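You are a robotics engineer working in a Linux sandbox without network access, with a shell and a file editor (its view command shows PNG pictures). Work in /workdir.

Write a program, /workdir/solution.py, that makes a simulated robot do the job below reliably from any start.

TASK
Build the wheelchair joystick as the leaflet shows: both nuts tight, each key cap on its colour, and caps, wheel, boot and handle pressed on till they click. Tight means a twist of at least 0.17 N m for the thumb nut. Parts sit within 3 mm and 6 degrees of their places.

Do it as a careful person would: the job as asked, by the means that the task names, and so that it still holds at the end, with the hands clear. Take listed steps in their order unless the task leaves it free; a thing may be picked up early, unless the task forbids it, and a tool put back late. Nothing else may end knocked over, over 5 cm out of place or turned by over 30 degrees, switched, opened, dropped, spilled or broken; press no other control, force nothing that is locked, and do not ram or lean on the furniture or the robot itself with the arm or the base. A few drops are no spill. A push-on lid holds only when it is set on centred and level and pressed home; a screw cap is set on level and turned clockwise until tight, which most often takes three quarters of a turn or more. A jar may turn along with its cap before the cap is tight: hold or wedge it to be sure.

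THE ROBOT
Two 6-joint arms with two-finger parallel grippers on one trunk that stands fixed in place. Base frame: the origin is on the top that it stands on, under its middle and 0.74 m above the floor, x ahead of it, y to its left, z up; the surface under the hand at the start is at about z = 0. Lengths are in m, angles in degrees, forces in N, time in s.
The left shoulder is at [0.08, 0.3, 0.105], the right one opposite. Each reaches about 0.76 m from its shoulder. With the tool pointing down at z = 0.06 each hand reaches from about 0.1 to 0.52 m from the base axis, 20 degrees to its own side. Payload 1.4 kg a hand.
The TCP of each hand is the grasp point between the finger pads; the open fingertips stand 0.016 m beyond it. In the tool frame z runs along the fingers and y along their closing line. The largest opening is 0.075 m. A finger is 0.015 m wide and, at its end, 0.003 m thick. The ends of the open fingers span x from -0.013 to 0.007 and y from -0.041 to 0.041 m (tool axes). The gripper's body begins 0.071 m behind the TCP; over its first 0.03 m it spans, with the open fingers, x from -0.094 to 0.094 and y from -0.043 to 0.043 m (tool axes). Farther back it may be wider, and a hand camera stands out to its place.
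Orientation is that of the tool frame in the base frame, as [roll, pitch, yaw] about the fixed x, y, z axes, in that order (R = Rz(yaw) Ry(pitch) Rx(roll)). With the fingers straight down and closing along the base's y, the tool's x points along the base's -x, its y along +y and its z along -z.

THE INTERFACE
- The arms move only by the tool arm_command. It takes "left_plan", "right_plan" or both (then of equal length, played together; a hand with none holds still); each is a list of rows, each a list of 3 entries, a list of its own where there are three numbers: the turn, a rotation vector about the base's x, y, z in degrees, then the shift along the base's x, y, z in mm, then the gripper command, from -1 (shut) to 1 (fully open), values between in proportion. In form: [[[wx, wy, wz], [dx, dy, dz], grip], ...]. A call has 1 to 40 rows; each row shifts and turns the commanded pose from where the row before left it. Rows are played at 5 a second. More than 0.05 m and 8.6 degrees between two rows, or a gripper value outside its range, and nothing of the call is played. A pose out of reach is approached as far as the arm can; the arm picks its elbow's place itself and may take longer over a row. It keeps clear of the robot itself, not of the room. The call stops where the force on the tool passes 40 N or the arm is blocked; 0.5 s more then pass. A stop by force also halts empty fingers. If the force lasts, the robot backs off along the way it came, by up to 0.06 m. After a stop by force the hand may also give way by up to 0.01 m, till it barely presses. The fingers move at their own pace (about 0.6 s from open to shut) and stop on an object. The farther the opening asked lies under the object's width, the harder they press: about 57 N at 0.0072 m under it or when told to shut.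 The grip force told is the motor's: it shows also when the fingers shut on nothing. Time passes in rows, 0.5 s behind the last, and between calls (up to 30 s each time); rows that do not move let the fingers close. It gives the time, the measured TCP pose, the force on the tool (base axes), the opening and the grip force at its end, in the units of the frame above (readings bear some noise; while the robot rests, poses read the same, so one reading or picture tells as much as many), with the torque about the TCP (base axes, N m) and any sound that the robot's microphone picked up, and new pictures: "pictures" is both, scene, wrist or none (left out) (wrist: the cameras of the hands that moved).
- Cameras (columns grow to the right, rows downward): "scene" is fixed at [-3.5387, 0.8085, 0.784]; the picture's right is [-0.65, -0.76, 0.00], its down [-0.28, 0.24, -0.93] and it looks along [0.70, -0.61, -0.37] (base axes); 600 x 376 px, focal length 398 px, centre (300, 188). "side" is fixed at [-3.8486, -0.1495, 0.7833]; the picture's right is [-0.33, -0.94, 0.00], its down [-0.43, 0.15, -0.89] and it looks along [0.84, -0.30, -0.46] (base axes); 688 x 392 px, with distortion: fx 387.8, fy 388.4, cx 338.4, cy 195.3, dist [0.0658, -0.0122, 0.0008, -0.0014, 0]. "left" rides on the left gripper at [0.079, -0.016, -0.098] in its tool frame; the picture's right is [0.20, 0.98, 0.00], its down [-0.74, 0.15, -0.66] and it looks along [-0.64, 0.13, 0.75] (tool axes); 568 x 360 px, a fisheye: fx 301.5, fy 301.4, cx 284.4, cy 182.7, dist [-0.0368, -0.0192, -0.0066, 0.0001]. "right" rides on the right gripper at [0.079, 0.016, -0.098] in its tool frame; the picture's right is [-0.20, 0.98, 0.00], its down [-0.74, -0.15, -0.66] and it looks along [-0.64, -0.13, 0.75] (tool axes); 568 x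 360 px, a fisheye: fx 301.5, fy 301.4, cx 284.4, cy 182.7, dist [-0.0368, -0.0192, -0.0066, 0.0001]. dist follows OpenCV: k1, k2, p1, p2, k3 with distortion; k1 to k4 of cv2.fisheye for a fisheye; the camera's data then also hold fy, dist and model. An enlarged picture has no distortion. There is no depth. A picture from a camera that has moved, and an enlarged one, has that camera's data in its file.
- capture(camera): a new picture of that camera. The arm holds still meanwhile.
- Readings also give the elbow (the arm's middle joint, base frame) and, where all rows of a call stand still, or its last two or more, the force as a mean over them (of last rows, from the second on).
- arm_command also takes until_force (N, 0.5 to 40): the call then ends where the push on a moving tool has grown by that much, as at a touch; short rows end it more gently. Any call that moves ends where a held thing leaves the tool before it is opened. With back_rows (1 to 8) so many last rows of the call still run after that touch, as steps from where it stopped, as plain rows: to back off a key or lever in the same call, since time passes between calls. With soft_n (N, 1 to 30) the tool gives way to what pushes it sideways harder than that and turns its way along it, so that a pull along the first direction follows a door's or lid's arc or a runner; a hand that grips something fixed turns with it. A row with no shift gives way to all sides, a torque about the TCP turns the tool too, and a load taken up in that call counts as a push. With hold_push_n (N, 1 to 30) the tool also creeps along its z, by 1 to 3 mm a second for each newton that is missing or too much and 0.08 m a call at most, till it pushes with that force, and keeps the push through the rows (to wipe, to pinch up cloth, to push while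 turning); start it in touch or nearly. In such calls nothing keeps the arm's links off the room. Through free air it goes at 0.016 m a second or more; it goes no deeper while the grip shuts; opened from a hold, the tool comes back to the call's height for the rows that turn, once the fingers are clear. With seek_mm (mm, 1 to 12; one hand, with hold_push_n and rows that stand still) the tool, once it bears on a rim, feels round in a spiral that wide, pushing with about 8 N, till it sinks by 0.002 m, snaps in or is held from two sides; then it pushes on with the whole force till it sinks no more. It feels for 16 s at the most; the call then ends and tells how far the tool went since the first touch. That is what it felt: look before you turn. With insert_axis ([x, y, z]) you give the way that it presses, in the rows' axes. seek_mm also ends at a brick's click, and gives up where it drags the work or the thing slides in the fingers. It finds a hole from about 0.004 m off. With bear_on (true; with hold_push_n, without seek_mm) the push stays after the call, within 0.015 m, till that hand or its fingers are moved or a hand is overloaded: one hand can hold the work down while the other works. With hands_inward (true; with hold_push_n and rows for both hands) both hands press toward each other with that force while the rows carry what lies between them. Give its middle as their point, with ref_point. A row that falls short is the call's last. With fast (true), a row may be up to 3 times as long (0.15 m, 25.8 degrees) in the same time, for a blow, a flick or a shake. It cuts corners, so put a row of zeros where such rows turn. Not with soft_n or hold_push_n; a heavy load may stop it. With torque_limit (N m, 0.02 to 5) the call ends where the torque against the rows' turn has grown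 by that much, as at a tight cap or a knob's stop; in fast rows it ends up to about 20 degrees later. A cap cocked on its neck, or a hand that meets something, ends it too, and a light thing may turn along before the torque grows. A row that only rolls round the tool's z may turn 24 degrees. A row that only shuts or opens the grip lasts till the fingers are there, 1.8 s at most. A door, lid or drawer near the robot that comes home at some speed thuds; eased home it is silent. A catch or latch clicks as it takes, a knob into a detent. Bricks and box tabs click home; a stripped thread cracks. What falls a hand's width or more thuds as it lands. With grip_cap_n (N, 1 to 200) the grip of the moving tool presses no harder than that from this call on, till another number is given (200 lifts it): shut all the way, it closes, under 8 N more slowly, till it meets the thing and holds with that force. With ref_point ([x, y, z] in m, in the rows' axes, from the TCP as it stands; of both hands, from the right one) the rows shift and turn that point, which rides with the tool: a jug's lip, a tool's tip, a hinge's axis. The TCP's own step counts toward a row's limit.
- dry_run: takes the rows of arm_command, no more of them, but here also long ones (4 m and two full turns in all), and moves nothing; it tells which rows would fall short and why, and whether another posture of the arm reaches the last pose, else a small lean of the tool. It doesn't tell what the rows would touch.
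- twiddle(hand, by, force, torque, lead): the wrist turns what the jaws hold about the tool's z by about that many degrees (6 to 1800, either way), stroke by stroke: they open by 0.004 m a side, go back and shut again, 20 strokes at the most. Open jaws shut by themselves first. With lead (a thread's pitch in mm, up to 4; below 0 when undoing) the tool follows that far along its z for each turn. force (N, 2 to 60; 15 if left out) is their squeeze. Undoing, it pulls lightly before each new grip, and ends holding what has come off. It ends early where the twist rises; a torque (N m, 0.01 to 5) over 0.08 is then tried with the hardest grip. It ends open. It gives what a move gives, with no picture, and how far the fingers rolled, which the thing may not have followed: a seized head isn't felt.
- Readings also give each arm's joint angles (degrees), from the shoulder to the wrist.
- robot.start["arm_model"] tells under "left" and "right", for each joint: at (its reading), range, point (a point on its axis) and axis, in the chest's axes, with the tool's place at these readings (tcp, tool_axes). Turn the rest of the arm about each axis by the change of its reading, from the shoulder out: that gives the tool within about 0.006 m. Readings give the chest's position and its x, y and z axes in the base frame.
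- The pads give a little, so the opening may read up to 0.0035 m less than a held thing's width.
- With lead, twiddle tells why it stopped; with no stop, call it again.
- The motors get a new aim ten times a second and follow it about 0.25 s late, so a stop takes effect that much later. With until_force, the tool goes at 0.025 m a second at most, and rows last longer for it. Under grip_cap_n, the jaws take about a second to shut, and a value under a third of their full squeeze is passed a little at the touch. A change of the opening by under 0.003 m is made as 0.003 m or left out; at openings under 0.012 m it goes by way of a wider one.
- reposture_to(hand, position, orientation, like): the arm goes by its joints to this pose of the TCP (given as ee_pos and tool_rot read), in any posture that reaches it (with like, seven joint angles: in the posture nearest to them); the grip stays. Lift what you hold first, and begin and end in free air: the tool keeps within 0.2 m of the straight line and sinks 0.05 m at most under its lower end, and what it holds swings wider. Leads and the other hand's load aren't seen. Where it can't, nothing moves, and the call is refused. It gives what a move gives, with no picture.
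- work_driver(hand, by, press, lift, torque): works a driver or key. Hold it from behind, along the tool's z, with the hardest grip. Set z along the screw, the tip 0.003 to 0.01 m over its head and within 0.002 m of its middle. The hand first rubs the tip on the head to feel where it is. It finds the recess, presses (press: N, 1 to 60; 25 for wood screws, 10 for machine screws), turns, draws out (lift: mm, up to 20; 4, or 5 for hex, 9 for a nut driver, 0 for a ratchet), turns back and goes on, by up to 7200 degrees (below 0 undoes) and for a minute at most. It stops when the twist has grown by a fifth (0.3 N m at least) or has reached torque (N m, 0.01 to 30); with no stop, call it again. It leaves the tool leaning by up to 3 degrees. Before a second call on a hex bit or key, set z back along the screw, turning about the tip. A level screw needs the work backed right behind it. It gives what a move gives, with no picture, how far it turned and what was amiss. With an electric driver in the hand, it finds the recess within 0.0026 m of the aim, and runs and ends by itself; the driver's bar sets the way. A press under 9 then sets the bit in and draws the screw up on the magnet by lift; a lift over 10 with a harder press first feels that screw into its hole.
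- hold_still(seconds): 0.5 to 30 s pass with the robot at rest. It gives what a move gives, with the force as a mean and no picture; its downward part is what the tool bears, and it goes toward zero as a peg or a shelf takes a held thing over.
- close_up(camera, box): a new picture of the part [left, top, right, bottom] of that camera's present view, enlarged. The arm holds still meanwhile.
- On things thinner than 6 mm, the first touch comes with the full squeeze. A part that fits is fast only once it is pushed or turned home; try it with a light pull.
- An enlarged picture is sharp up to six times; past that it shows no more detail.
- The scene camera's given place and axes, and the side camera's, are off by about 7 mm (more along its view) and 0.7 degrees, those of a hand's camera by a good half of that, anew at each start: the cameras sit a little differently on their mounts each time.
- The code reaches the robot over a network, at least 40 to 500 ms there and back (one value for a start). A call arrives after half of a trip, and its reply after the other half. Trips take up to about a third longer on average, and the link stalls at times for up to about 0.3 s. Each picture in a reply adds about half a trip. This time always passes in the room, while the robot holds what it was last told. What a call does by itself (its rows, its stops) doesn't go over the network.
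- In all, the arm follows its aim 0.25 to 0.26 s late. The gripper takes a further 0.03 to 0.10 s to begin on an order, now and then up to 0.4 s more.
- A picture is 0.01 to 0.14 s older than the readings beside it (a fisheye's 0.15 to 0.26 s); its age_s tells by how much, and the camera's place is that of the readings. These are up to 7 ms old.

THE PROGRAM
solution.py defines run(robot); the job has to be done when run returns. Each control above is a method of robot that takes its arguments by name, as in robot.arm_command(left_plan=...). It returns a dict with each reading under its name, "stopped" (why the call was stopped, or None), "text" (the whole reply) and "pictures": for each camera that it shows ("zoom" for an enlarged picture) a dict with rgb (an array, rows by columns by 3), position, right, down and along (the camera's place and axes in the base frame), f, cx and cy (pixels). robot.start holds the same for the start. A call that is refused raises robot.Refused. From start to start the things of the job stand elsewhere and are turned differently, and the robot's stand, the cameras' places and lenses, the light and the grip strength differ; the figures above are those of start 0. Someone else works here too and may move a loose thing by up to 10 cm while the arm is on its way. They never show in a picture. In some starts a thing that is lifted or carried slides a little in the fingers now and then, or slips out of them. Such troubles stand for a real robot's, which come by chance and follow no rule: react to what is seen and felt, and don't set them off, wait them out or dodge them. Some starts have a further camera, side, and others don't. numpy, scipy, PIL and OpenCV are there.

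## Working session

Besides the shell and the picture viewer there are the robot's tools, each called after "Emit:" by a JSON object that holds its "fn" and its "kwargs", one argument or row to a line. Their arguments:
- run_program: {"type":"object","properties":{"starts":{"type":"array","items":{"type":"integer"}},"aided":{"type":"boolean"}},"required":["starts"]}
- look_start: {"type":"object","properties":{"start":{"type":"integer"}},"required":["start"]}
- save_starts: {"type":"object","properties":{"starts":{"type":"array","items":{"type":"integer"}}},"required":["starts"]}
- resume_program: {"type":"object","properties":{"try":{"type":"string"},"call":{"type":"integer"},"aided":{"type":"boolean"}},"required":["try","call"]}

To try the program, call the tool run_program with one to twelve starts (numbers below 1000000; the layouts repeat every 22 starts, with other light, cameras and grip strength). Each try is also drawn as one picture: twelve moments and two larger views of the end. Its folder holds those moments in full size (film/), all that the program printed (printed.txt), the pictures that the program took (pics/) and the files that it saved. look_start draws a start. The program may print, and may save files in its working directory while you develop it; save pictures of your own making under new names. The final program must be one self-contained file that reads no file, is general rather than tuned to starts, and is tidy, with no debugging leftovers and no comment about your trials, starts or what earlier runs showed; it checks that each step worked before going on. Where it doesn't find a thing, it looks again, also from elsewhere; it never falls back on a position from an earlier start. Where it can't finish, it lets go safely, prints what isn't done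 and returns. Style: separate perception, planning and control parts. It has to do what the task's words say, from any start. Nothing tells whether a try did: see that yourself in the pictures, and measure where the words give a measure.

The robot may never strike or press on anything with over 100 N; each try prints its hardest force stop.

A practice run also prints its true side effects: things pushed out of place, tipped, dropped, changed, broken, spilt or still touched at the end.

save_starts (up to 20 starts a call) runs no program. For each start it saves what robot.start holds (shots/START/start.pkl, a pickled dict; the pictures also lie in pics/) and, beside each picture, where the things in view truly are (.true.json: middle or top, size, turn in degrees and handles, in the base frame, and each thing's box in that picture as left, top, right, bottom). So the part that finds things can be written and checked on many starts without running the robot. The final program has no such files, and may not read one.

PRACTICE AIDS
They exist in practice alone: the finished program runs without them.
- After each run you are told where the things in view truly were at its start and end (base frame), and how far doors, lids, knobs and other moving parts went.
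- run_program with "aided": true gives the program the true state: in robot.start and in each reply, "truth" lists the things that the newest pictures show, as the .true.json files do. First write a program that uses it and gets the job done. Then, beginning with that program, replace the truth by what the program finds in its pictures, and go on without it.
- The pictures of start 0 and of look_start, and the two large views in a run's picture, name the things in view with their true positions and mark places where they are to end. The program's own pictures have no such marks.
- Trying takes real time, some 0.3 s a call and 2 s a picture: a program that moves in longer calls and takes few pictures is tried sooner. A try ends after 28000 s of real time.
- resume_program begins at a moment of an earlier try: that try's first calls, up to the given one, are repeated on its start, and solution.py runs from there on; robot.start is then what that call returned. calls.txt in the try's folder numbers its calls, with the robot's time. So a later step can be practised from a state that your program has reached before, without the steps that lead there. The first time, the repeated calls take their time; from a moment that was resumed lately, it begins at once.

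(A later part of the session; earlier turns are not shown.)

Emit:
{"fn": "run_program", "kwargs": {
  "starts": [77,78,79,80,81,82,83,84,85,86,87,88]
}}

```text
start 77: the program ran to its end; ended at 1776 s after 780 calls; force stops 0; side effects: none; picture: runs/053_start77/film.png
truly, at the start (base frame, m): joystick case middle [0.261, -0.168, 0.028], turned -85.0 degrees; stick unit middle [0.127, -0.112, 0.043], turned -117.0 degrees; circuit board middle [0.116, -0.028, 0.01], turned -130.0 degrees; joystick cover middle [0.35, 0.004, 0.01], turned -2.0 degrees; thumb nut middle [0.275, -0.363, 0.007], turned 144.0 degrees; key cap middle [0.33, -0.21, 0.006], turned 36.0 degrees; key cap middle [0.323, -0.096, 0.006], turned -124.0 degrees; key cap middle [0.466, -0.489, 0.006], turned 84.0 degrees; speed wheel middle [0.349, -0.165, 0.008], turned 123.0 degrees; rubber boot middle [0.34, -0.264, 0.013], turned 166.0 degrees; stick handle middle [0.414, -0.198, 0.014], turned 143.0 degrees; joystick leaflet middle [0.599, -0.137, 0.133], turned -91.0 degrees; calculator middle [0.64, 0.3, 0.01], turned -98.0 degrees; ruler middle [0.66, -0.57, 0.002], turned -82.0 degrees; target ball middle [0.233, 0.692, 0.035], turned -90.0 degrees
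truly, at the end (base frame, m): joystick case middle [0.247, -0.521, 0.028], turned -53.0 degrees; stick unit middle [0.265, -0.545, 0.047], turned 127.0 degrees; circuit board middle [0.228, -0.496, 0.018], turned -53.0 degrees; joystick cover middle [0.247, -0.521, 0.043], turned -53.0 degrees; thumb nut middle [0.201, -0.459, 0.05], turned 80.0 degrees; thumb nut middle [0.293, -0.583, 0.05], turned 116.0 degrees; key cap middle [0.255, -0.501, 0.05], turned 15.0 degrees; key cap middle [0.24, -0.511, 0.05], turned -126.0 degrees; key cap middle [0.226, -0.522, 0.05], turned 121.0 degrees; speed wheel middle [0.222, -0.487, 0.053], turned 24.0 degrees; rubber boot middle [0.265, -0.545, 0.057], turned 98.0 degrees; stick handle middle [0.265, -0.545, 0.099], turned 118.0 degrees; target ball middle [0.233, 0.692, 0.035], turned -90.0 degrees; target ball middle [0.157, 0.736, 0.035], turned -90.0 degrees; target ball middle [0.233, 0.78, 0.035], turned -90.0 degrees; ball holder middle [0.195, 0.78, 0.006], turned -90.0 degrees
calls 780 clock 1775.4 cpu 152

start 78: the program ran to its end; ended at 2120 s after 903 calls; force stops 0; side effects: none; picture: runs/053_start78/film.png
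truly, at the start (base frame, m): joystick case middle [0.128, 0.15, 0.028], turned 7.0 degrees; stick unit middle [0.151, 0.307, 0.043], turned -30.0 degrees; circuit board middle [0.307, 0.199, 0.01], turned 2.0 degrees; joystick cover middle [0.313, 0.408, 0.01], turned -27.0 degrees; thumb nut middle [0.316, 0.259, 0.007], turned 132.0 degrees; thumb nut middle [0.166, -0.059, 0.007], turned -116.0 degrees; key cap middle [0.267, 0.105, 0.006], turned 133.0 degrees; key cap middle [0.376, 0.272, 0.006], turned 165.0 degrees; key cap middle [0.318, -0.1, 0.006], turned -69.0 degrees; speed wheel middle [0.418, -0.113, 0.008], turned 35.0 degrees; rubber boot middle [0.419, 0.207, 0.013], turned 147.0 degrees; stick handle middle [0.245, -0.19, 0.014], turned -169.0 degrees; joystick leaflet middle [0.603, 0.16, 0.133], turned -79.0 degrees; ruler middle [0.66, -0.27, 0.002], turned -82.0 degrees; calculator middle [0.64, 0.6, 0.01], turned -98.0 degrees
truly, at the end (base frame, m): joystick case middle [0.355, -0.349, 0.028], turned -11.0 degrees; stick unit middle [0.384, -0.354, 0.047], turned -101.0 degrees; circuit board middle [0.324, -0.343, 0.018], turned -11.0 degrees; joystick cover middle [0.354, -0.349, 0.043], turned -11.0 degrees; thumb nut middle [0.43, -0.363, 0.05], turned -47.0 degrees; thumb nut middle [0.279, -0.335, 0.05], turned 131.0 degrees; key cap middle [0.346, -0.329, 0.05], turned -161.0 degrees; key cap middle [0.342, -0.347, 0.05], turned 124.0 degrees; key cap middle [0.339, -0.365, 0.05], turned -28.0 degrees; speed wheel middle [0.312, -0.341, 0.053], turned 1.0 degrees; rubber boot middle [0.384, -0.355, 0.057], turned 50.0 degrees; stick handle middle [0.384, -0.354, 0.099], turned 171.0 degrees
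Setback with the cover: the cover is not where it was.
calls 903 clock 2120.0 cpu 177

start 79: the program ran to its end; ended at 1991 s after 820 calls; force stops 0; side effects: none; picture: runs/053_start79/film.png
truly, at the start (base frame, m): joystick case middle [0.184, 0.01, 0.028], turned 1.0 degrees; stick unit middle [0.281, -0.1, 0.043], turned -95.0 degrees; circuit board middle [0.377, -0.008, 0.01], turned 17.0 degrees; joystick cover middle [0.262, 0.163, 0.01], turned 49.0 degrees; thumb nut middle [0.322, -0.237, 0.007], turned -3.0 degrees; thumb nut middle [0.436, -0.314, 0.007], turned -4.0 degrees; key cap middle [0.239, -0.285, 0.006], turned 163.0 degrees; speed wheel middle [0.389, -0.099, 0.008], turned 124.0 degrees; rubber boot middle [0.363, -0.163, 0.013], turned 15.0 degrees; stick handle middle [0.256, -0.198, 0.014], turned 80.0 degrees; calculator middle [0.64, 0.4, 0.01], turned -98.0 degrees; joystick leaflet middle [0.589, -0.028, 0.133], turned -84.0 degrees; ruler middle [0.66, -0.47, 0.002], turned -82.0 degrees
truly, at the end (base frame, m): joystick case middle [0.323, -0.421, 0.028], turned -33.0 degrees; stick unit middle [0.349, -0.437, 0.047], turned 147.0 degrees; circuit board middle [0.297, -0.405, 0.018], turned -32.0 degrees; joystick cover middle [0.323, -0.422, 0.043], turned -33.0 degrees; thumb nut middle [0.388, -0.463, 0.05], turned -75.0 degrees; thumb nut middle [0.258, -0.38, 0.05], turned -65.0 degrees; key cap middle [0.322, -0.4, 0.05], turned 143.0 degrees; key cap middle [0.313, -0.415, 0.05], turned 31.0 degrees; key cap middle [0.303, -0.43, 0.05], turned -150.0 degrees; speed wheel middle [0.287, -0.399, 0.053], turned 56.0 degrees; rubber boot middle [0.348, -0.438, 0.057], turned -44.0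 degrees; stick handle middle [0.349, -0.437, 0.099], turned 148.0 degrees; target ball middle [0.233, 0.792, 0.035], turned -90.0 degrees
Setback with the thumb nut: the cover is not where it was.
calls 820 clock 1991.1 cpu 155

start 80: the program ran to its end; ended at 1894 s after 888 calls; force stops 0; side effects: none; picture: runs/053_start80/film.png
truly, at the start (base frame, m): joystick case middle [0.302, -0.042, 0.028], turned 179.0 degrees; stick unit middle [0.26, 0.292, 0.043], turned 178.0 degrees; circuit board middle [0.105, 0.116, 0.01], turned 115.0 degrees; joystick cover middle [0.389, 0.201, 0.01], turned 104.0 degrees; key cap middle [0.311, 0.037, 0.006], turned -136.0 degrees; key cap middle [0.316, -0.19, 0.006], turned 72.0 degrees; speed wheel middle [0.281, -0.232, 0.008], turned -132.0 degrees; rubber boot middle [0.368, -0.164, 0.013], turned -38.0 degrees; stick handle middle [0.326, -0.325, 0.014], turned 177.0 degrees; joystick leaflet middle [0.591, 0.12, 0.133], turned -93.0 degrees; ruler middle [0.66, -0.37, 0.002], turned -82.0 degrees; calculator middle [0.64, 0.5, 0.01], turned -98.0 degrees
truly, at the end (base frame, m): joystick case middle [0.323, -0.431, 0.028], turned -19.0 degrees; stick unit middle [0.351, -0.441, 0.047], turned 71.0 degrees; circuit board middle [0.293, -0.421, 0.018], turned -20.0 degrees; joystick cover middle [0.322, -0.431, 0.043], turned -19.0 degrees; thumb nut middle [0.25, -0.406, 0.05], turned -61.0 degrees; thumb nut middle [0.396, -0.456, 0.05], turned 146.0 degrees; key cap middle [0.317, -0.41, 0.05], turned 179.0 degrees; key cap middle [0.311, -0.427, 0.05], turned -122.0 degrees; key cap middle [0.305, -0.444, 0.05], turned 111.0 degrees; speed wheel middle [0.282, -0.417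, 0.053], turned -170.0 degrees; rubber boot middle [0.351, -0.441, 0.057], turned -92.0 degrees; stick handle middle [0.351, -0.441, 0.099], turned 167.0 degrees
calls 888 clock 1893.7 cpu 151

start 81: the program ran to its end; ended at 1809 s after 891 calls; force stops 0; side effects: none; picture: runs/053_start81/film.png
truly, at the start (base frame, m): joystick case middle [0.233, -0.001, 0.028], turned 160.0 degrees; stick unit middle [0.262, -0.116, 0.043], turned 14.0 degrees; circuit board middle [0.115, 0.173, 0.01], turned -125.0 degrees; joystick cover middle [0.333, 0.341, 0.01], turned 83.0 degrees; thumb nut middle [0.239, -0.295, 0.007], turned -11.0 degrees; key cap middle [0.393, -0.05, 0.006], turned 144.0 degrees; key cap middle [0.248, 0.16, 0.006], turned 177.0 degrees; rubber boot middle [0.308, 0.14, 0.013], turned -127.0 degrees; stick handle middle [0.399, -0.197, 0.014], turned -167.0 degrees; joystick leaflet middle [0.552, 0.144, 0.133], turned -86.0 degrees; ruler middle [0.66, -0.37, 0.002], turned -82.0 degrees; calculator middle [0.64, 0.5, 0.01], turned -98.0 degrees
truly, at the end (base frame, m): joystick case middle [0.32, -0.419, 0.028], turned -16.0 degrees; stick unit middle [0.349, -0.427, 0.047], turned -16.0 degrees; joystick cover middle [0.32, -0.419, 0.043], turned -16.0 degrees; thumb nut middle [0.394, -0.44, 0.05], turned -76.0 degrees; thumb nut middle [0.246, -0.398, 0.05], turned -54.0 degrees; key cap middle [0.313, -0.398, 0.05], turned 162.0 degrees; key cap middle [0.308, -0.416, 0.05], turned -110.0 degrees; key cap middle [0.303, -0.433, 0.05], turned 165.0 degrees; speed wheel middle [0.279, -0.407, 0.053], turned 79.0 degrees; rubber boot middle [0.349, -0.427, 0.057], turned 109.0 degrees; stick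 handle middle [0.349, -0.427, 0.099], turned 158.0 degrees; joystick leaflet middle [0.552, 0.144, 0.133], turned -86.0 degrees
calls 891 clock 1809.1 cpu 176

start 82: the program ran to its end; ended at 1780 s after 815 calls; force stops 0; side effects: none; picture: runs/053_start82/film.png
truly, at the start (base frame, m): joystick case middle [0.087, -0.136, 0.028], turned 180.0 degrees; stick unit middle [0.377, -0.146, 0.043], turned -164.0 degrees; circuit board middle [0.149, -0.008, 0.01], turned -64.0 degrees; joystick cover middle [0.245, -0.13, 0.01], turned 104.0 degrees; thumb nut middle [0.22, -0.561, 0.007], turned 173.0 degrees; key cap middle [0.28, -0.277, 0.006], turned -26.0 degrees; key cap middle [0.284, -0.46, 0.006], turned -67.0 degrees; key cap middle [0.327, -0.111, 0.006], turned 176.0 degrees; speed wheel middle [0.261, -0.416, 0.008], turned 135.0 degrees; rubber boot middle [0.223, -0.292, 0.013], turned 51.0 degrees; joystick leaflet middle [0.55, -0.214, 0.133], turned -78.0 degrees; calculator middle [0.59, 0.25, 0.01], turned -98.0 degrees; ruler middle [0.61, -0.62, 0.002], turned -82.0 degrees; target ball middle [0.183, 0.642, 0.035], turned -90.0 degrees
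truly, at the end (base frame, m): joystick case middle [0.155, -0.578, 0.028], turned -57.0 degrees; stick unit middle [0.171, -0.603, 0.047], turned 123.0 degrees; circuit board middle [0.138, -0.552, 0.018], turned -57.0 degrees; joystick cover middle [0.155, -0.579, 0.043], turned -57.0 degrees; thumb nut middle [0.197, -0.643, 0.05], turned 95.0 degrees; thumb nut middle [0.113, -0.514, 0.05], turned 55.0 degrees; key cap middle [0.164, -0.559, 0.05], turned 0.0 degrees; key cap middle [0.149, -0.569, 0.05], turned -4.0 degrees; key cap middle [0.134, -0.578, 0.05], turned 173.0 degrees; speed wheel middle [0.132, -0.543, 0.053], turned 114.0 degrees; rubber boot middle [0.172, -0.604, 0.057], turned -45.0 degrees; stick handle middle [0.171, -0.603, 0.099], turned 135.0 degrees; target ball middle [0.183, 0.642, 0.035], turned -90.0 degrees; joystick leaflet middle [0.55, -0.214, 0.133], turned -78.0 degrees; target ball middle [0.107, 0.686, 0.035], turned -90.0 degrees; target ball middle [0.183, 0.73, 0.035], turned -90.0 degrees
Setback with the cover: the cover is not where it was.
calls 815 clock 1779.6 cpu 170

start 83: the program ran to its end; ended at 1661 s after 799 calls; force stops 0; side effects: none; picture: runs/053_start83/film.png
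truly, at the start (base frame, m): joystick case middle [0.279, -0.299, 0.028], turned -26.0 degrees; stick unit middle [0.415, -0.164, 0.043], turned -68.0 degrees; circuit board middle [0.009, -0.149, 0.01], turned 117.0 degrees; joystick cover middle [0.303, -0.077, 0.01], turned -35.0 degrees; thumb nut middle [0.408, -0.362, 0.007], turned -57.0 degrees; key cap middle [0.519, -0.315, 0.006], turned 50.0 degrees; key cap middle [0.414, -0.238, 0.006], turned -153.0 degrees; speed wheel middle [0.432, -0.273, 0.008], turned 45.0 degrees; rubber boot middle [0.347, -0.646, 0.013], turned 25.0 degrees; stick handle middle [0.218, -0.442, 0.014], turned -44.0 degrees; calculator middle [0.24, 0.311, 0.01], turned -53.0 degrees; joystick leaflet middle [0.534, -0.038, 0.133], turned -53.0 degrees
truly, at the end (base frame, m): joystick case middle [0.329, -0.404, 0.028], turned -44.0 degrees; stick unit middle [0.35, -0.425, 0.047], turned -44.0 degrees; circuit board middle [0.307, -0.382, 0.018], turned -44.0 degrees; joystick cover middle [0.33, -0.404, 0.043], turned -44.0 degrees; thumb nut middle [0.384, -0.457, 0.05], turned 149.0 degrees; thumb nut middle [0.273, -0.35, 0.05], turned -111.0 degrees; key cap middle [0.333, -0.382, 0.05], turned 158.0 degrees; key cap middle [0.321, -0.395, 0.05], turned 30.0 degrees; key cap middle [0.308, -0.408, 0.05], turned 175.0 degrees; speed wheel middle [0.299, -0.374, 0.053], turned 1.0 degrees; rubber boot middle [0.351, -0.425, 0.057], turned 83.0 degrees; stick handle middle [0.35, -0.425, 0.099], turned 137.0 degrees; calculator middle [0.24, 0.311, 0.01], turned -53.0 degrees
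calls 799 clock 1661.1 cpu 148

start 84: the program ran to its end; ended at 1976 s after 827 calls; force stops 0; side effects: none; picture: runs/053_start84/film.png
truly, at the start (base frame, m): joystick case middle [0.238, 0.188, 0.028], turned 0.0 degrees; stick unit middle [0.366, 0.153, 0.043], turned 60.0 degrees; circuit board middle [0.244, 0.299, 0.01], turned 117.0 degrees; joystick cover middle [0.261, 0.515, 0.01], turned -101.0 degrees; thumb nut middle [0.388, 0.038, 0.007], turned -43.0 degrees; thumb nut middle [0.255, -0.132, 0.007], turned -9.0 degrees; key cap middle [0.319, 0.062, 0.006], turned -128.0 degrees; key cap middle [0.367, -0.065, 0.006], turned 82.0 degrees; speed wheel middle [0.345, 0.018, 0.008], turned 179.0 degrees; rubber boot middle [0.432, -0.16, 0.013], turned -43.0 degrees; stick handle middle [0.075, -0.069, 0.014], turned 26.0 degrees; joystick leaflet middle [0.56, 0.125, 0.133], turned -91.0 degrees; ruler middle [0.66, -0.27, 0.002], turned -82.0 degrees; calculator middle [0.64, 0.6, 0.01], turned -98.0 degrees
truly, at the end (base frame, m): joystick case middle [0.334, -0.346, 0.028], turned -12.0 degrees; stick unit middle [0.363, -0.352, 0.047], turned -102.0 degrees; circuit board middle [0.304, -0.339, 0.018], turned -11.0 degrees; joystick cover middle [0.334, -0.346, 0.043], turned -12.0 degrees; thumb nut middle [0.409, -0.362, 0.05], turned -27.0 degrees; thumb nut middle [0.258, -0.33, 0.05], turned -92.0 degrees; key cap middle [0.326, -0.326, 0.05], turned -100.0 degrees; key cap middle [0.322, -0.344, 0.05], turned -150.0 degrees; key cap middle [0.318, -0.361, 0.05], turned 124.0 degrees; speed wheel middle [0.291, -0.337, 0.053], turned 120.0 degrees; rubber boot middle [0.363, -0.353, 0.057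], turned -42.0 degrees; stick handle middle [0.363, -0.352, 0.099], turned -159.0 degrees
Setback with the circuit board: something keeps the fingers from the case.
calls 827 clock 1975.4 cpu 156

start 85: the program ran to its end; ended at 1691 s after 789 calls; force stops 0; side effects: none; picture: runs/053_start85/film.png
truly, at the start (base frame, m): joystick case middle [0.302, -0.345, 0.028], turned 101.0 degrees; stick unit middle [0.244, -0.019, 0.043], turned -25.0 degrees; circuit board middle [0.29, -0.085, 0.01], turned 94.0 degrees; joystick cover middle [0.129, -0.154, 0.01], turned -32.0 degrees; thumb nut middle [0.631, -0.381, 0.007], turned 15.0 degrees; thumb nut middle [0.383, -0.22, 0.007], turned -83.0 degrees; key cap middle [0.441, -0.307, 0.006], turned 177.0 degrees; key cap middle [0.332, -0.141, 0.006], turned -11.0 degrees; speed wheel middle [0.267, -0.161, 0.008], turned 124.0 degrees; rubber boot middle [0.391, -0.092, 0.013], turned -53.0 degrees; stick handle middle [0.508, -0.451, 0.014], turned 57.0 degrees; calculator middle [0.24, 0.382, 0.01], turned -53.0 degrees; joystick leaflet middle [0.527, 0.027, 0.133], turned -48.0 degrees
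truly, at the end (base frame, m): joystick case middle [0.328, -0.381, 0.028], turned -19.0 degrees; stick unit middle [0.356, -0.39, 0.047], turned -109.0 degrees; circuit board middle [0.299, -0.371, 0.018], turned -19.0 degrees; joystick cover middle [0.328, -0.381, 0.043], turned -19.0 degrees; thumb nut middle [0.401, -0.406, 0.05], turned -30.0 degrees; thumb nut middle [0.256, -0.356, 0.05], turned -147.0 degrees; key cap middle [0.322, -0.36, 0.05], turned -58.0 degrees; key cap middle [0.316, -0.377, 0.05], turned -120.0 degrees; key cap middle [0.311, -0.394, 0.05], turned 23.0 degrees; speed wheel middle [0.287, -0.367, 0.053], turned 65.0 degrees; rubber boot middle [0.356, -0.391, 0.057], turned -110.0 degrees; stick handle middle [0.356, -0.39, 0.099], turned 161.0 degrees; calculator middle [0.24, 0.382, 0.01], turned -53.0 degrees
Setback with the circuit board: the circuit board is not where it was.
calls 789 clock 1690.7 cpu 141

start 86: the program ran to its end; ended at 1918 s after 924 calls; force stops 0; side effects: none; picture: runs/053_start86/film.png
truly, at the start (base frame, m): joystick case middle [0.204, 0.132, 0.028], turned -16.0 degrees; stick unit middle [0.225, 0.251, 0.043], turned 134.0 degrees; circuit board middle [0.119, 0.02, 0.01], turned 136.0 degrees; joystick cover middle [0.405, 0.187, 0.01], turned 99.0 degrees; thumb nut middle [0.286, -0.039, 0.007], turned 110.0 degrees; thumb nut middle [0.392, -0.256, 0.007], turned 68.0 degrees; key cap middle [0.331, 0.118, 0.006], turned 12.0 degrees; key cap middle [0.298, 0.054, 0.006], turned -31.0 degrees; speed wheel middle [0.353, -0.019, 0.008], turned 95.0 degrees; rubber boot middle [0.091, -0.089, 0.013], turned -113.0 degrees; stick handle middle [0.383,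 -0.089, 0.014], turned -127.0 degrees; ruler middle [0.66, -0.37, 0.002], turned -82.0 degrees; joystick leaflet middle [0.596, 0.048, 0.133], turned -98.0 degrees; calculator middle [0.64, 0.5, 0.01], turned -98.0 degrees
truly, at the end (base frame, m): joystick case middle [0.334, -0.345, 0.028], turned -15.0 degrees; stick unit middle [0.363, -0.353, 0.047], turned -15.0 degrees; joystick cover middle [0.335, -0.346, 0.043], turned -15.0 degrees; thumb nut middle [0.409, -0.365, 0.05], turned 11.0 degrees; thumb nut middle [0.26, -0.326, 0.05], turned 8.0 degrees; key cap middle [0.328, -0.325, 0.05], turned -140.0 degrees; key cap middle [0.323, -0.343, 0.05], turned -14.0 degrees; key cap middle [0.319, -0.36, 0.05], turned -19.0 degrees; speed wheel middle [0.293, -0.335, 0.053], turned 36.0 degrees; rubber boot middle [0.364, -0.353, 0.057], turned 179.0 degrees; stick handle middle [0.363, -0.353, 0.099], turned 72.0 degrees
Setback with the circuit board: the circuit board is not where it was.
calls 924 clock 1917.7 cpu 165

start 87: the program ran to its end; ended at 1732 s after 794 calls; force stops 0; side effects: none; picture: runs/053_start87/film.png
truly, at the start (base frame, m): joystick case middle [0.41, -0.15, 0.028], turned -7.0 degrees; stick unit middle [0.267, -0.33, 0.043], turned 72.0 degrees; circuit board middle [0.244, -0.106, 0.01], turned 15.0 degrees; joystick cover middle [0.16, 0.068, 0.01], turned 106.0 degrees; thumb nut middle [0.532, -0.49, 0.007], turned 72.0 degrees; key cap middle [0.417, -0.32, 0.006], turned 44.0 degrees; key cap middle [0.376, -0.275, 0.006], turned 120.0 degrees; speed wheel middle [0.224, -0.367, 0.008], turned 2.0 degrees; rubber boot middle [0.216, -0.211, 0.013], turned -95.0 degrees; stick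 handle middle [0.52, -0.349, 0.014], turned -35.0 degrees; calculator middle [0.24, 0.382, 0.01], turned -53.0 degrees; joystick leaflet middle [0.485, 0.081, 0.133], turned -40.0 degrees
truly, at the end (base frame, m): joystick case middle [0.28, -0.506, 0.028], turned -35.0 degrees; stick unit middle [0.304, -0.523, 0.047], turned 55.0 degrees; circuit board middle [0.254, -0.488, 0.018], turned -36.0 degrees; joystick cover middle [0.279, -0.506, 0.043], turned -35.0 degrees; thumb nut middle [0.217, -0.462, 0.05], turned -76.0 degrees; thumb nut middle [0.343, -0.55, 0.05], turned 40.0 degrees; key cap middle [0.28, -0.484, 0.05], turned -152.0 degrees; key cap middle [0.269, -0.499, 0.05], turned 100.0 degrees; key cap middle [0.259, -0.514, 0.05], turned 172.0 degrees; speed wheel middle [0.244, -0.481, 0.053], turned -1.0 degrees; rubber boot middle [0.304, -0.523, 0.057], turned -158.0 degrees; stick handle middle [0.304, -0.523, 0.099], turned 145.0 degrees; calculator middle [0.24, 0.382, 0.01], turned -53.0 degrees; joystick leaflet middle [0.485, 0.081, 0.133], turned -40.0 degrees
calls 794 clock 1731.9 cpu 143

start 88: the program ran to its end; ended at 1754 s after 847 calls; force stops 0; side effects: none; picture: runs/053_start88/film.png
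truly, at the start (base frame, m): joystick case middle [0.325, -0.176, 0.028], turned -42.0 degrees; stick unit middle [0.326, 0.008, 0.043], turned -148.0 degrees; circuit board middle [0.197, -0.264, 0.01], turned -77.0 degrees; joystick cover middle [0.17, 0.143, 0.01], turned 47.0 degrees; thumb nut middle [0.382, -0.024, 0.007], turned 34.0 degrees; key cap middle [0.542, -0.228, 0.006], turned -103.0 degrees; key cap middle [0.278, -0.427, 0.006], turned 45.0 degrees; key cap middle [0.234, -0.186, 0.006], turned -28.0 degrees; speed wheel middle [0.341, -0.057, 0.008], turned -101.0 degrees; rubber boot middle [0.424, -0.304, 0.013], turned 68.0 degrees; stick handle middle [0.522, -0.163, 0.014], turned -64.0 degrees; calculator middle [0.24, 0.382, 0.01], turned -53.0 degrees; joystick leaflet middle [0.555, 0.013, 0.133], turned -47.0 degrees
truly, at the end (base frame, m): joystick case middle [0.347, -0.223, 0.028], turned 26.0 degrees; stick unit middle [0.374, -0.21, 0.047], turned 116.0 degrees; circuit board middle [0.319, -0.237, 0.018], turned 25.0 degrees; joystick cover middle [0.347, -0.223, 0.043], turned 26.0 degrees; thumb nut middle [0.417, -0.19, 0.05], turned 83.0 degrees; thumb nut middle [0.278, -0.256, 0.05], turned 53.0 degrees; key cap middle [0.328, -0.212, 0.05], turned -88.0 degrees; key cap middle [0.336, -0.228, 0.05], turned -164.0 degrees; key cap middle [0.344, -0.244, 0.05], turned 47.0 degrees; speed wheel middle [0.308, -0.242, 0.053], turned -125.0 degrees; rubber boot middle [0.374, -0.21, 0.057], turned 85.0 degrees; stick handle middle [0.374, -0.21, 0.099], turned -145.0 degrees; calculator middle [0.24, 0.382, 0.01], turned -53.0 degrees
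calls 847 clock 1753.8 cpu 172
```

```bash
cd /workdir && for s in 78 79 82 84 85 86; do echo "== $s"; grep -B6 -A14 "SETBACK" runs/053_start$s/log.txt | grep -vE "dry|reply" | cut -c1-170 | head -9; grep FOUND runs/053_start$s/log.txt; grep -E "TAKE" runs/053_start$s/log.txt | head -6 | cut -c1-70 | tr '\n' ';'; echo; done; for d in runs/053_start*; do echo $d snaps $(grep -c "snap" $d/log.txt) twists $(grep twists $d/log.txt | sed -E 's/.* ([-0-9.]+) *\]/\1/' | tr '\n' ' ') maxF $(grep -oE "F=\[[^]]*\]" $d/log.txt | tr -d 'F=[]' | awk '{m=sqrt($1*$1+$2*$2+$3*$3); if(m>x)x=m} END{print x}'); done
```

```text
== 78
[275] TAKE cover [298.17 -30.94   0.83] right 0 0 75.000
[278]    look cover [ 0.19  0.04 -0.6  -0.09 -3.63 -1.13] 0.326 0.095 287.200 z -0.306
[278] SETBACK the cover is not where it was
[297]    review lying handle [ 0.01 -0.12 -0.14  0.46 -0.34 -0.33] 0.807 0.765
[297] FOUND cover [356.96 -27.19  -0.74] 7.079
[125] TAKE case [126.78 148.06  -0.15] right 0 22 75.000;[149] TAKE circuit board [306.82 190.49   0.01] left 270 0 40.000;[169] TAKE circuit board [261.96 -52.06   0.56] right 0 0 40.000;[197] TAKE stick unit [153.97 304.11   0.72] left 240 -27 32.000;[218] TAKE stick unit [136.9   10.01   0.52] right 0 0 32.000;[255] TAKE cover [319.39 399.6   -0.15] left 0 0 75.000;
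== 79
[459]    stroke 96.667 -99.533 height 5.215 None
[462]    look cover [-0.09 -0.08  0.3  -2.17  2.42 -0.29] 0.191 0.112 93.162 z 34.029
[462] SETBACK the cover is not where it was
[481]    review green cap [-0.04 -0.01  9.48  0.24  0.15 -0.51] 1.000 0.999
[481] FOUND case [ 320.07 -426.36   -0.42] -30.296
[140] TAKE case [174.47  11.12  -0.53] right 0 0 75.000;[159] TAKE circuit board [367.8   -2.68  -0.19] right 0 0 40.000;[185] TAKE stick unit [273.87 -97.21   0.66] right 90 0 32.000;[222] TAKE cover [249.53 166.08   0.12] left 180 0 75.000;[243] TAKE cover [230.14  -6.14   0.71] right 0 0 75.000;[283] TAKE thumb nut [ 433.1  -308.31   -0.07] right 15 0 43.500;
== 82
[235]    look case [ 0.26  0.18  0.07  1.04 -0.03  0.03] 0.908 0.887 341.869 z 0.393
[236] TAKE cover [ 234.83 -131.23    0.13] right 0 0 75.000
[239]    look cover [ 0.33  0.12 -0.21  0.22 -4.46 -0.22] 0.265 0.181 236.922 z -0.090
[239] SETBACK the cover is not where it was
[258]    review lying handle [ 0.12  0.07  0.16  0.08 -0.3   0.51] 0.838 0.832
[258] FOUND cover [212.27 -41.33  -0.56] 103.746
[129] TAKE case [  76.38 -136.52   -0.33] right 0 0 75.000;[152] TAKE circuit board [139.13  -9.08   0.14] left 0 0 40.000;[173] TAKE circuit board [164.51  24.06   0.03] right 0 0 40.000;[203] TAKE stick unit [ 365.95 -148.72    0.33] right 0 0 32.000;[236] TAKE cover [ 234.83 -131.23    0.13] right 0 0 75.000;[263] TAKE cover [212.27 -41.33  -0.56] right 0 0 75.000;
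== 84
[125]    look case [ 0.12  0.18  0.09 -0.87  1.24  0.43] 0.822 0.767 229.662 z 0.261
[128]    miss [ 13.93  -6.46 -19.39] 15.356
[128] SETBACK something keeps the fingers from the case
[144]    review lying handle [-0.09  0.24  0.25  0.79  0.04 -0.21] 0.838 0.737
[144]    review rubber boot [-0.03  0.03  7.32 -0.83  0.06  0.87] 0.959 0.911
[144]    review thumb nut [ -0.     0.12 -10.77   0.53   0.21  -1.04] 0.883 0.756
[122] TAKE case [253.63 182.23  -0.17] right 0 47 75.000;[145] TAKE case [252.75 183.47   0.26] right 0 47 75.000;[167] TAKE circuit board [261.77 293.31   0.15] left 180 0 40.000;[187] TAKE circuit board [178.82  -2.79   0.5 ] right 0 0 40.000;[221] TAKE stick unit [380.97 146.44   0.61] left 60 0 32.000;[241] TAKE stick unit [171.63 -22.05   0.13] right 180 0 32.000;
== 85
[145] STEP circuit board
[146] TAKE circuit board [300.47 -84.78  -0.17] right 270 0 40.000
[149]    look circuit board [ 0.01 -0.   -2.18  2.3  -0.41  0.18] 0.026 0.014 7.540 z 0.011
[149] SETBACK the circuit board is not where it was
[162]    review cover [-0.21 -0.01 -0.07  0.04 -0.23 -0.03] 0.952 0.946
[162]    review stick unit [-0.04  0.   -0.26  0.57  0.23 -0.9 ] 0.579 0.415
[162]    review rubber boot [-0.08  0.01  6.55  1.14 -0.27 -1.32] 0.863 0.802
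[162]    review thumb nut [  0.03   0.08 -13.28   0.52  -0.89  -0.85] 0.843 0.761
[162]    review speed wheel [ 0.05  0.03 -3.29  0.32 -0.73 -0.24] 0.897 0.813
[162] FOUND circuit board [334.15 -29.43  -0.89] 97.003
[126] TAKE case [ 311.23 -344.59    0.07] right 0 0 75.000;[146] TAKE circuit board [300.47 -84.78  -0.17] right 270 0 40.000;[163] TAKE circuit board [334.15 -29.43  -0.89] right 0 0 40.000;[190] TAKE stick unit [254.98 -18.2    0.09] right 0 0 32.000;[224] TAKE cover [ 138.69 -152.41    0.03] right 0 0 75.000;[262] TAKE thumb nut [ 392.35 -219.14    0.13] right 15 0 43.500;
== 86
[181] TAKE circuit board [116.16  19.42  -0.04] left 180 0 40.000
[184]    look circuit board [ 0.01  0.   -8.63  0.23  4.08  0.04] 0.021 0.009 6.770 z 0.004
[184] SETBACK the circuit board is not where it was
[200]    review lying handle [ 0.06 -0.05  0.7   1.99 -0.76 -1.29] 0.963 0.966
[200]    review rubber boot [-0.05  0.06  2.21 -0.3  -1.32 -1.25] 0.936 0.870
[200]    review thumb nut [ 0.05  0.03 -7.14  0.94 -0.7  -1.49] 0.948 0.934
[200] FOUND circuit board [110.32  79.9   -0.52] 145.170
[140] TAKE case [202.29 131.14  -0.23] left 0 0 75.000;[161] TAKE case [217.54  23.83   0.14] right 0 0 75.000;[181] TAKE circuit board [116.16  19.42  -0.04] left 180 0 40.000;[201] TAKE circuit board [110.32  79.9   -0.52] left 180 0 40.000;[223] TAKE circuit board [138.44  10.9    0.16] right 0 0 40.000;[262] TAKE stick unit [223.84 251.54   0.31] left 300 0 32.000;
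runs/053_start77 snaps 6 twists 0.31 0.3 maxF 21.6208
runs/053_start78 snaps 6 twists 0.39 0.32 maxF 20.8969
runs/053_start79 snaps 6 twists 0.33 0.32 maxF 21.0288
runs/053_start80 snaps 6 twists 0.33 0.32 maxF 19.9153
runs/053_start81 snaps 6 twists 0.3 0.29 maxF 21.9613
runs/053_start82 snaps 6 twists 0.43 0.34 maxF 24.1301
runs/053_start83 snaps 6 twists 0.3 0.31 maxF 21.2633
runs/053_start84 snaps 6 twists 0.3 0.36 maxF 20.4795
runs/053_start85 snaps 6 twists 0.32 0.3 maxF 19.9246
runs/053_start86 snaps 6 twists 0.36 0.3 maxF 20.1201
runs/053_start87 snaps 6 twists 0.33 0.3 maxF 21.0021
runs/053_start88 snaps 6 twists 0.35 0.32 maxF 20.1045
```

```bash
cd /workdir && grep -E "^\[(45[3-9]|46[0-3])\]" runs/053_start79/log.txt | cut -c1-240; grep -E "^\[(48[1-9]|49[0-9])\]" runs/053_start79/log.txt | grep -vE "reply|dry" | cut -c1-160 | head -20; echo; grep -E "^\[(12[2-9]|14[5-9]|15[0-4])\]" runs/053_start84/log.txt | grep -v dry | cut -c1-250; ls runs/053_start79/ov_4[56]* runs/053_start84/ov_12*
```

```text
[453] right reply t=1116.9 z=66.7 lag=[ 0.54  0.14 -0.08  2.56 -0.6  -3.88] F=[ 1.1 -0.3 -0.3] Tz=[ 0.02 -0.04  0.01] w=32 gf=0.0 stop=None 
[454]    look cover [0.2  0.19 0.14 0.53 0.31 0.01] 0.986 0.965 525.263 z 34.314
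[454]    seated thumb nut [-0.06 -0.11  0.    0.01  0.4   5.21] 0.907 0.816
[455] right reply t=1119.8 z=69.1 lag=[ 0.55 -0.12  0.03  2.39 -1.32 -4.01] F=[ 1.6 -0.3  0.7] Tz=[ 0.01  0.03 -0.03] w=32 gf=0.0 stop=None 
[455]    miss [0.13 0.69 0.15] 0.705
[456] right reply t=1121.3 z=69.1 lag=[ 0.59 -0.03  0.02  2.09 -1.32 -4.01] F=[-1.5  0.2  0. ] Tz=[-0.01 -0.02  0.03] w=21 gf=60.5 stop=None 
[457] right reply t=1123.3 z=67.0 lag=[ -6.16  -6.33   0.46  21.92 -20.16  28.26] F=[ 1.9 -1.1 12.9] Tz=[-0.04  0.06 -0.04] w=21 gf=59.5 stop=None 
[458] right reply t=1136.0 z=66.4 lag=[-1.74 -8.27  0.12 28.15 -6.55 28.31] F=[ 0.5  0.7 12.4] Tz=[-0.13 -0.33  0.02] w=21 gf=60.5 stop=None 
[459] right reply t=1137.6 z=68.3 lag=[ 0.27  0.54  0.46 -1.33  1.65 -2.35] F=[-3.   1.2  0.5] Tz=[-0.12 -0.03 -0.01] w=21 gf=60.3 stop=None 
[459]    stroke 96.667 -99.533 height 5.215 None
[460] right reply t=1139.1 z=68.4 lag=[ 0.19  0.6   0.16 -1.43  1.15 -2.25] F=[-0.1  1.1 -0.8] Tz=[0.02 0.02 0.04] w=32 gf=0.0 stop=None 
[461] right reply t=1147.3 z=66.4 lag=[ 0.52  0.21 -0.37  2.17 -0.97 -4.5 ] F=[ 1.6 -0.1  0.2] Tz=[ 0.01  0.   -0.02] w=32 gf=0.2 stop=None 
[462]    look cover [-0.09 -0.08  0.3  -2.17  2.42 -0.29] 0.191 0.112 93.162 z 34.029
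[462] SETBACK the cover is not where it was
[463] right reply t=1151.5 z=125.7 lag=[ 0.48  0.11 -0.17  3.1   0.32 -5.21] F=[-0.9 -0.3 -1.1] Tz=[ 0.02 -0.02  0.01] w=32 gf=0.1 stop=None 
[481]    review green cap [-0.04 -0.01  9.48  0.24  0.15 -0.51] 1.000 0.999
[481]    candidate joystick [ 320. -425.    0.] 0.695 0.807 4202.343 -0.492
[481] FOUND case [ 320.07 -426.36   -0.42] -30.296
[481] STEP thumb nut
[484]    look cover [ 0.1   0.17  0.32 -0.1   1.47  0.53] 0.984 0.918 136.839 z 34.110
[484]    seated thumb nut [ 0.05  0.    0.    0.19 -0.08  4.24] 0.894 0.827
[487]    miss [-0.02 -1.07 -0.75] 1.069
[488]    miss [ 0.05 -0.56 -0.64] 0.561
[492]    stroke 0.016 -99.867 height 4.244 None
[495]    look cover [ 0.1   0.14  0.21  0.03 -0.23  0.42] 0.976 0.968 511.439 z 34.526
[495]    seated thumb nut [-0.05 -0.14  0.    0.28  0.64  3.97] 0.907 0.818
[496]    miss [-0.35 -0.67  0.53] 0.754

[122] TAKE case [253.63 182.23  -0.17] right 0 47 75.000
[124] right reply t=342.0 z=82.9 lag=[-0.09  0.37 -0.11 -1.04 -2.27 -3.23] F=[ 0.7  0.  -0.4] Tz=[-0.01  0.02  0.  ] w=75 gf=0.0 stop=None 
[125]    look case [ 0.12  0.18  0.09 -0.87  1.24  0.43] 0.822 0.767 229.662 z 0.261
[126] right reply t=344.3 z=83.6 lag=[ 0.19  0.21 -0.07 -1.95 -1.57  1.83] F=[ 0.2 -2.9  0.3] Tz=[ 0.02  0.03 -0.01] w=75 gf=0.0 stop=None 
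[127] right reply t=347.6 z=48.8 lag=[  1.32   2.76   2.05 -13.19   3.95  16.13] F=[-1.9  2.6  7.3] Tz=[0.   0.98 0.22] w=75 gf=0.1 stop=None 
[128] right reply t=350.3 z=47.4 lag=[  2.9    5.14   3.9  -26.55   9.37  36.05] F=[-4.2 -3.2 12.8] Tz=[0.08 1.76 0.41] w=75 gf=0.0 stop=None 
[128]    miss [ 13.93  -6.46 -19.39] 15.356
[128] SETBACK something keeps the fingers from the case
[129] right reply t=353.8 z=72.3 lag=[ 0.16  0.41 -0.    1.34 -1.73  0.83] F=[ 0.2 -2.7 -0.8] Tz=[ 0.01  0.01 -0.03] w=75 gf=0.1 stop=None 
[145] TAKE case [252.75 183.47   0.26] right 0 47 75.000
[147] right reply t=392.8 z=87.1 lag=[-0.06  0.32 -0.03  0.51 -1.1   0.56] F=[0.7 0.6 0.1] Tz=[-0.05  0.03  0.03] w=75 gf=0.2 stop=None 
[148]    look case [-0.13  0.03 -0.02  0.39 -0.13 -0.2 ] 0.830 0.751 223.070 z 0.059
[149] right reply t=395.1 z=76.6 lag=[-0.18  0.13 -0.04  0.4  -0.59 -1.11] F=[0.6 1.3 0. ] Tz=[-0.02  0.    0.02] w=75 gf=0.0 stop=None 
[150] right reply t=398.1 z=36.2 lag=[-0.   -0.32 -0.2   0.63 -0.08  0.71] F=[-0.6  1.7  0.7] Tz=[-0.02 -0.01  0.01] w=75 gf=0.0 stop=None 
[151] right reply t=399.8 z=28.0 lag=[ 0.21 -0.19  0.14  0.43  0.75  1.39] F=[0.1 0.3 0.2] Tz=[-0.03 -0.01  0.  ] w=75 gf=0.2 stop=None 
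[151]    miss [ 0.22 -0.87 -0.65] 0.893
[152] right reply t=401.3 z=27.5 lag=[-0.27 -0.05  0.04 -0.47  0.15  0.89] F=[-1.2 -8.3 -0.4] Tz=[ 0.04 -0.13  0.  ] w=56 gf=53.4 stop=None 
[153]    in hand case firm [ 0.17  0.22  0.47  0.4   0.31 -0.64] 0.607 slid [ 0.17  0.22  0.47  0.4   0.31 -0.64] 0.607
[154] right reply t=404.6 z=45.3 lag=[-1.31  0.93  0.01 -0.35 -3.68 -9.27] F=[-0.4 -0.5 -2.8] Tz=[ 0.   -0.06 -0.03] w=56 gf=52.7 stop=None 
[154] PUT case [ 343.56 -360.39    0.  ] -12.000
runs/053_start79/ov_454_72.jpg
runs/053_start79/ov_454_73.jpg
runs/053_start79/ov_462_74.jpg
runs/053_start84/ov_125_1.jpg
```

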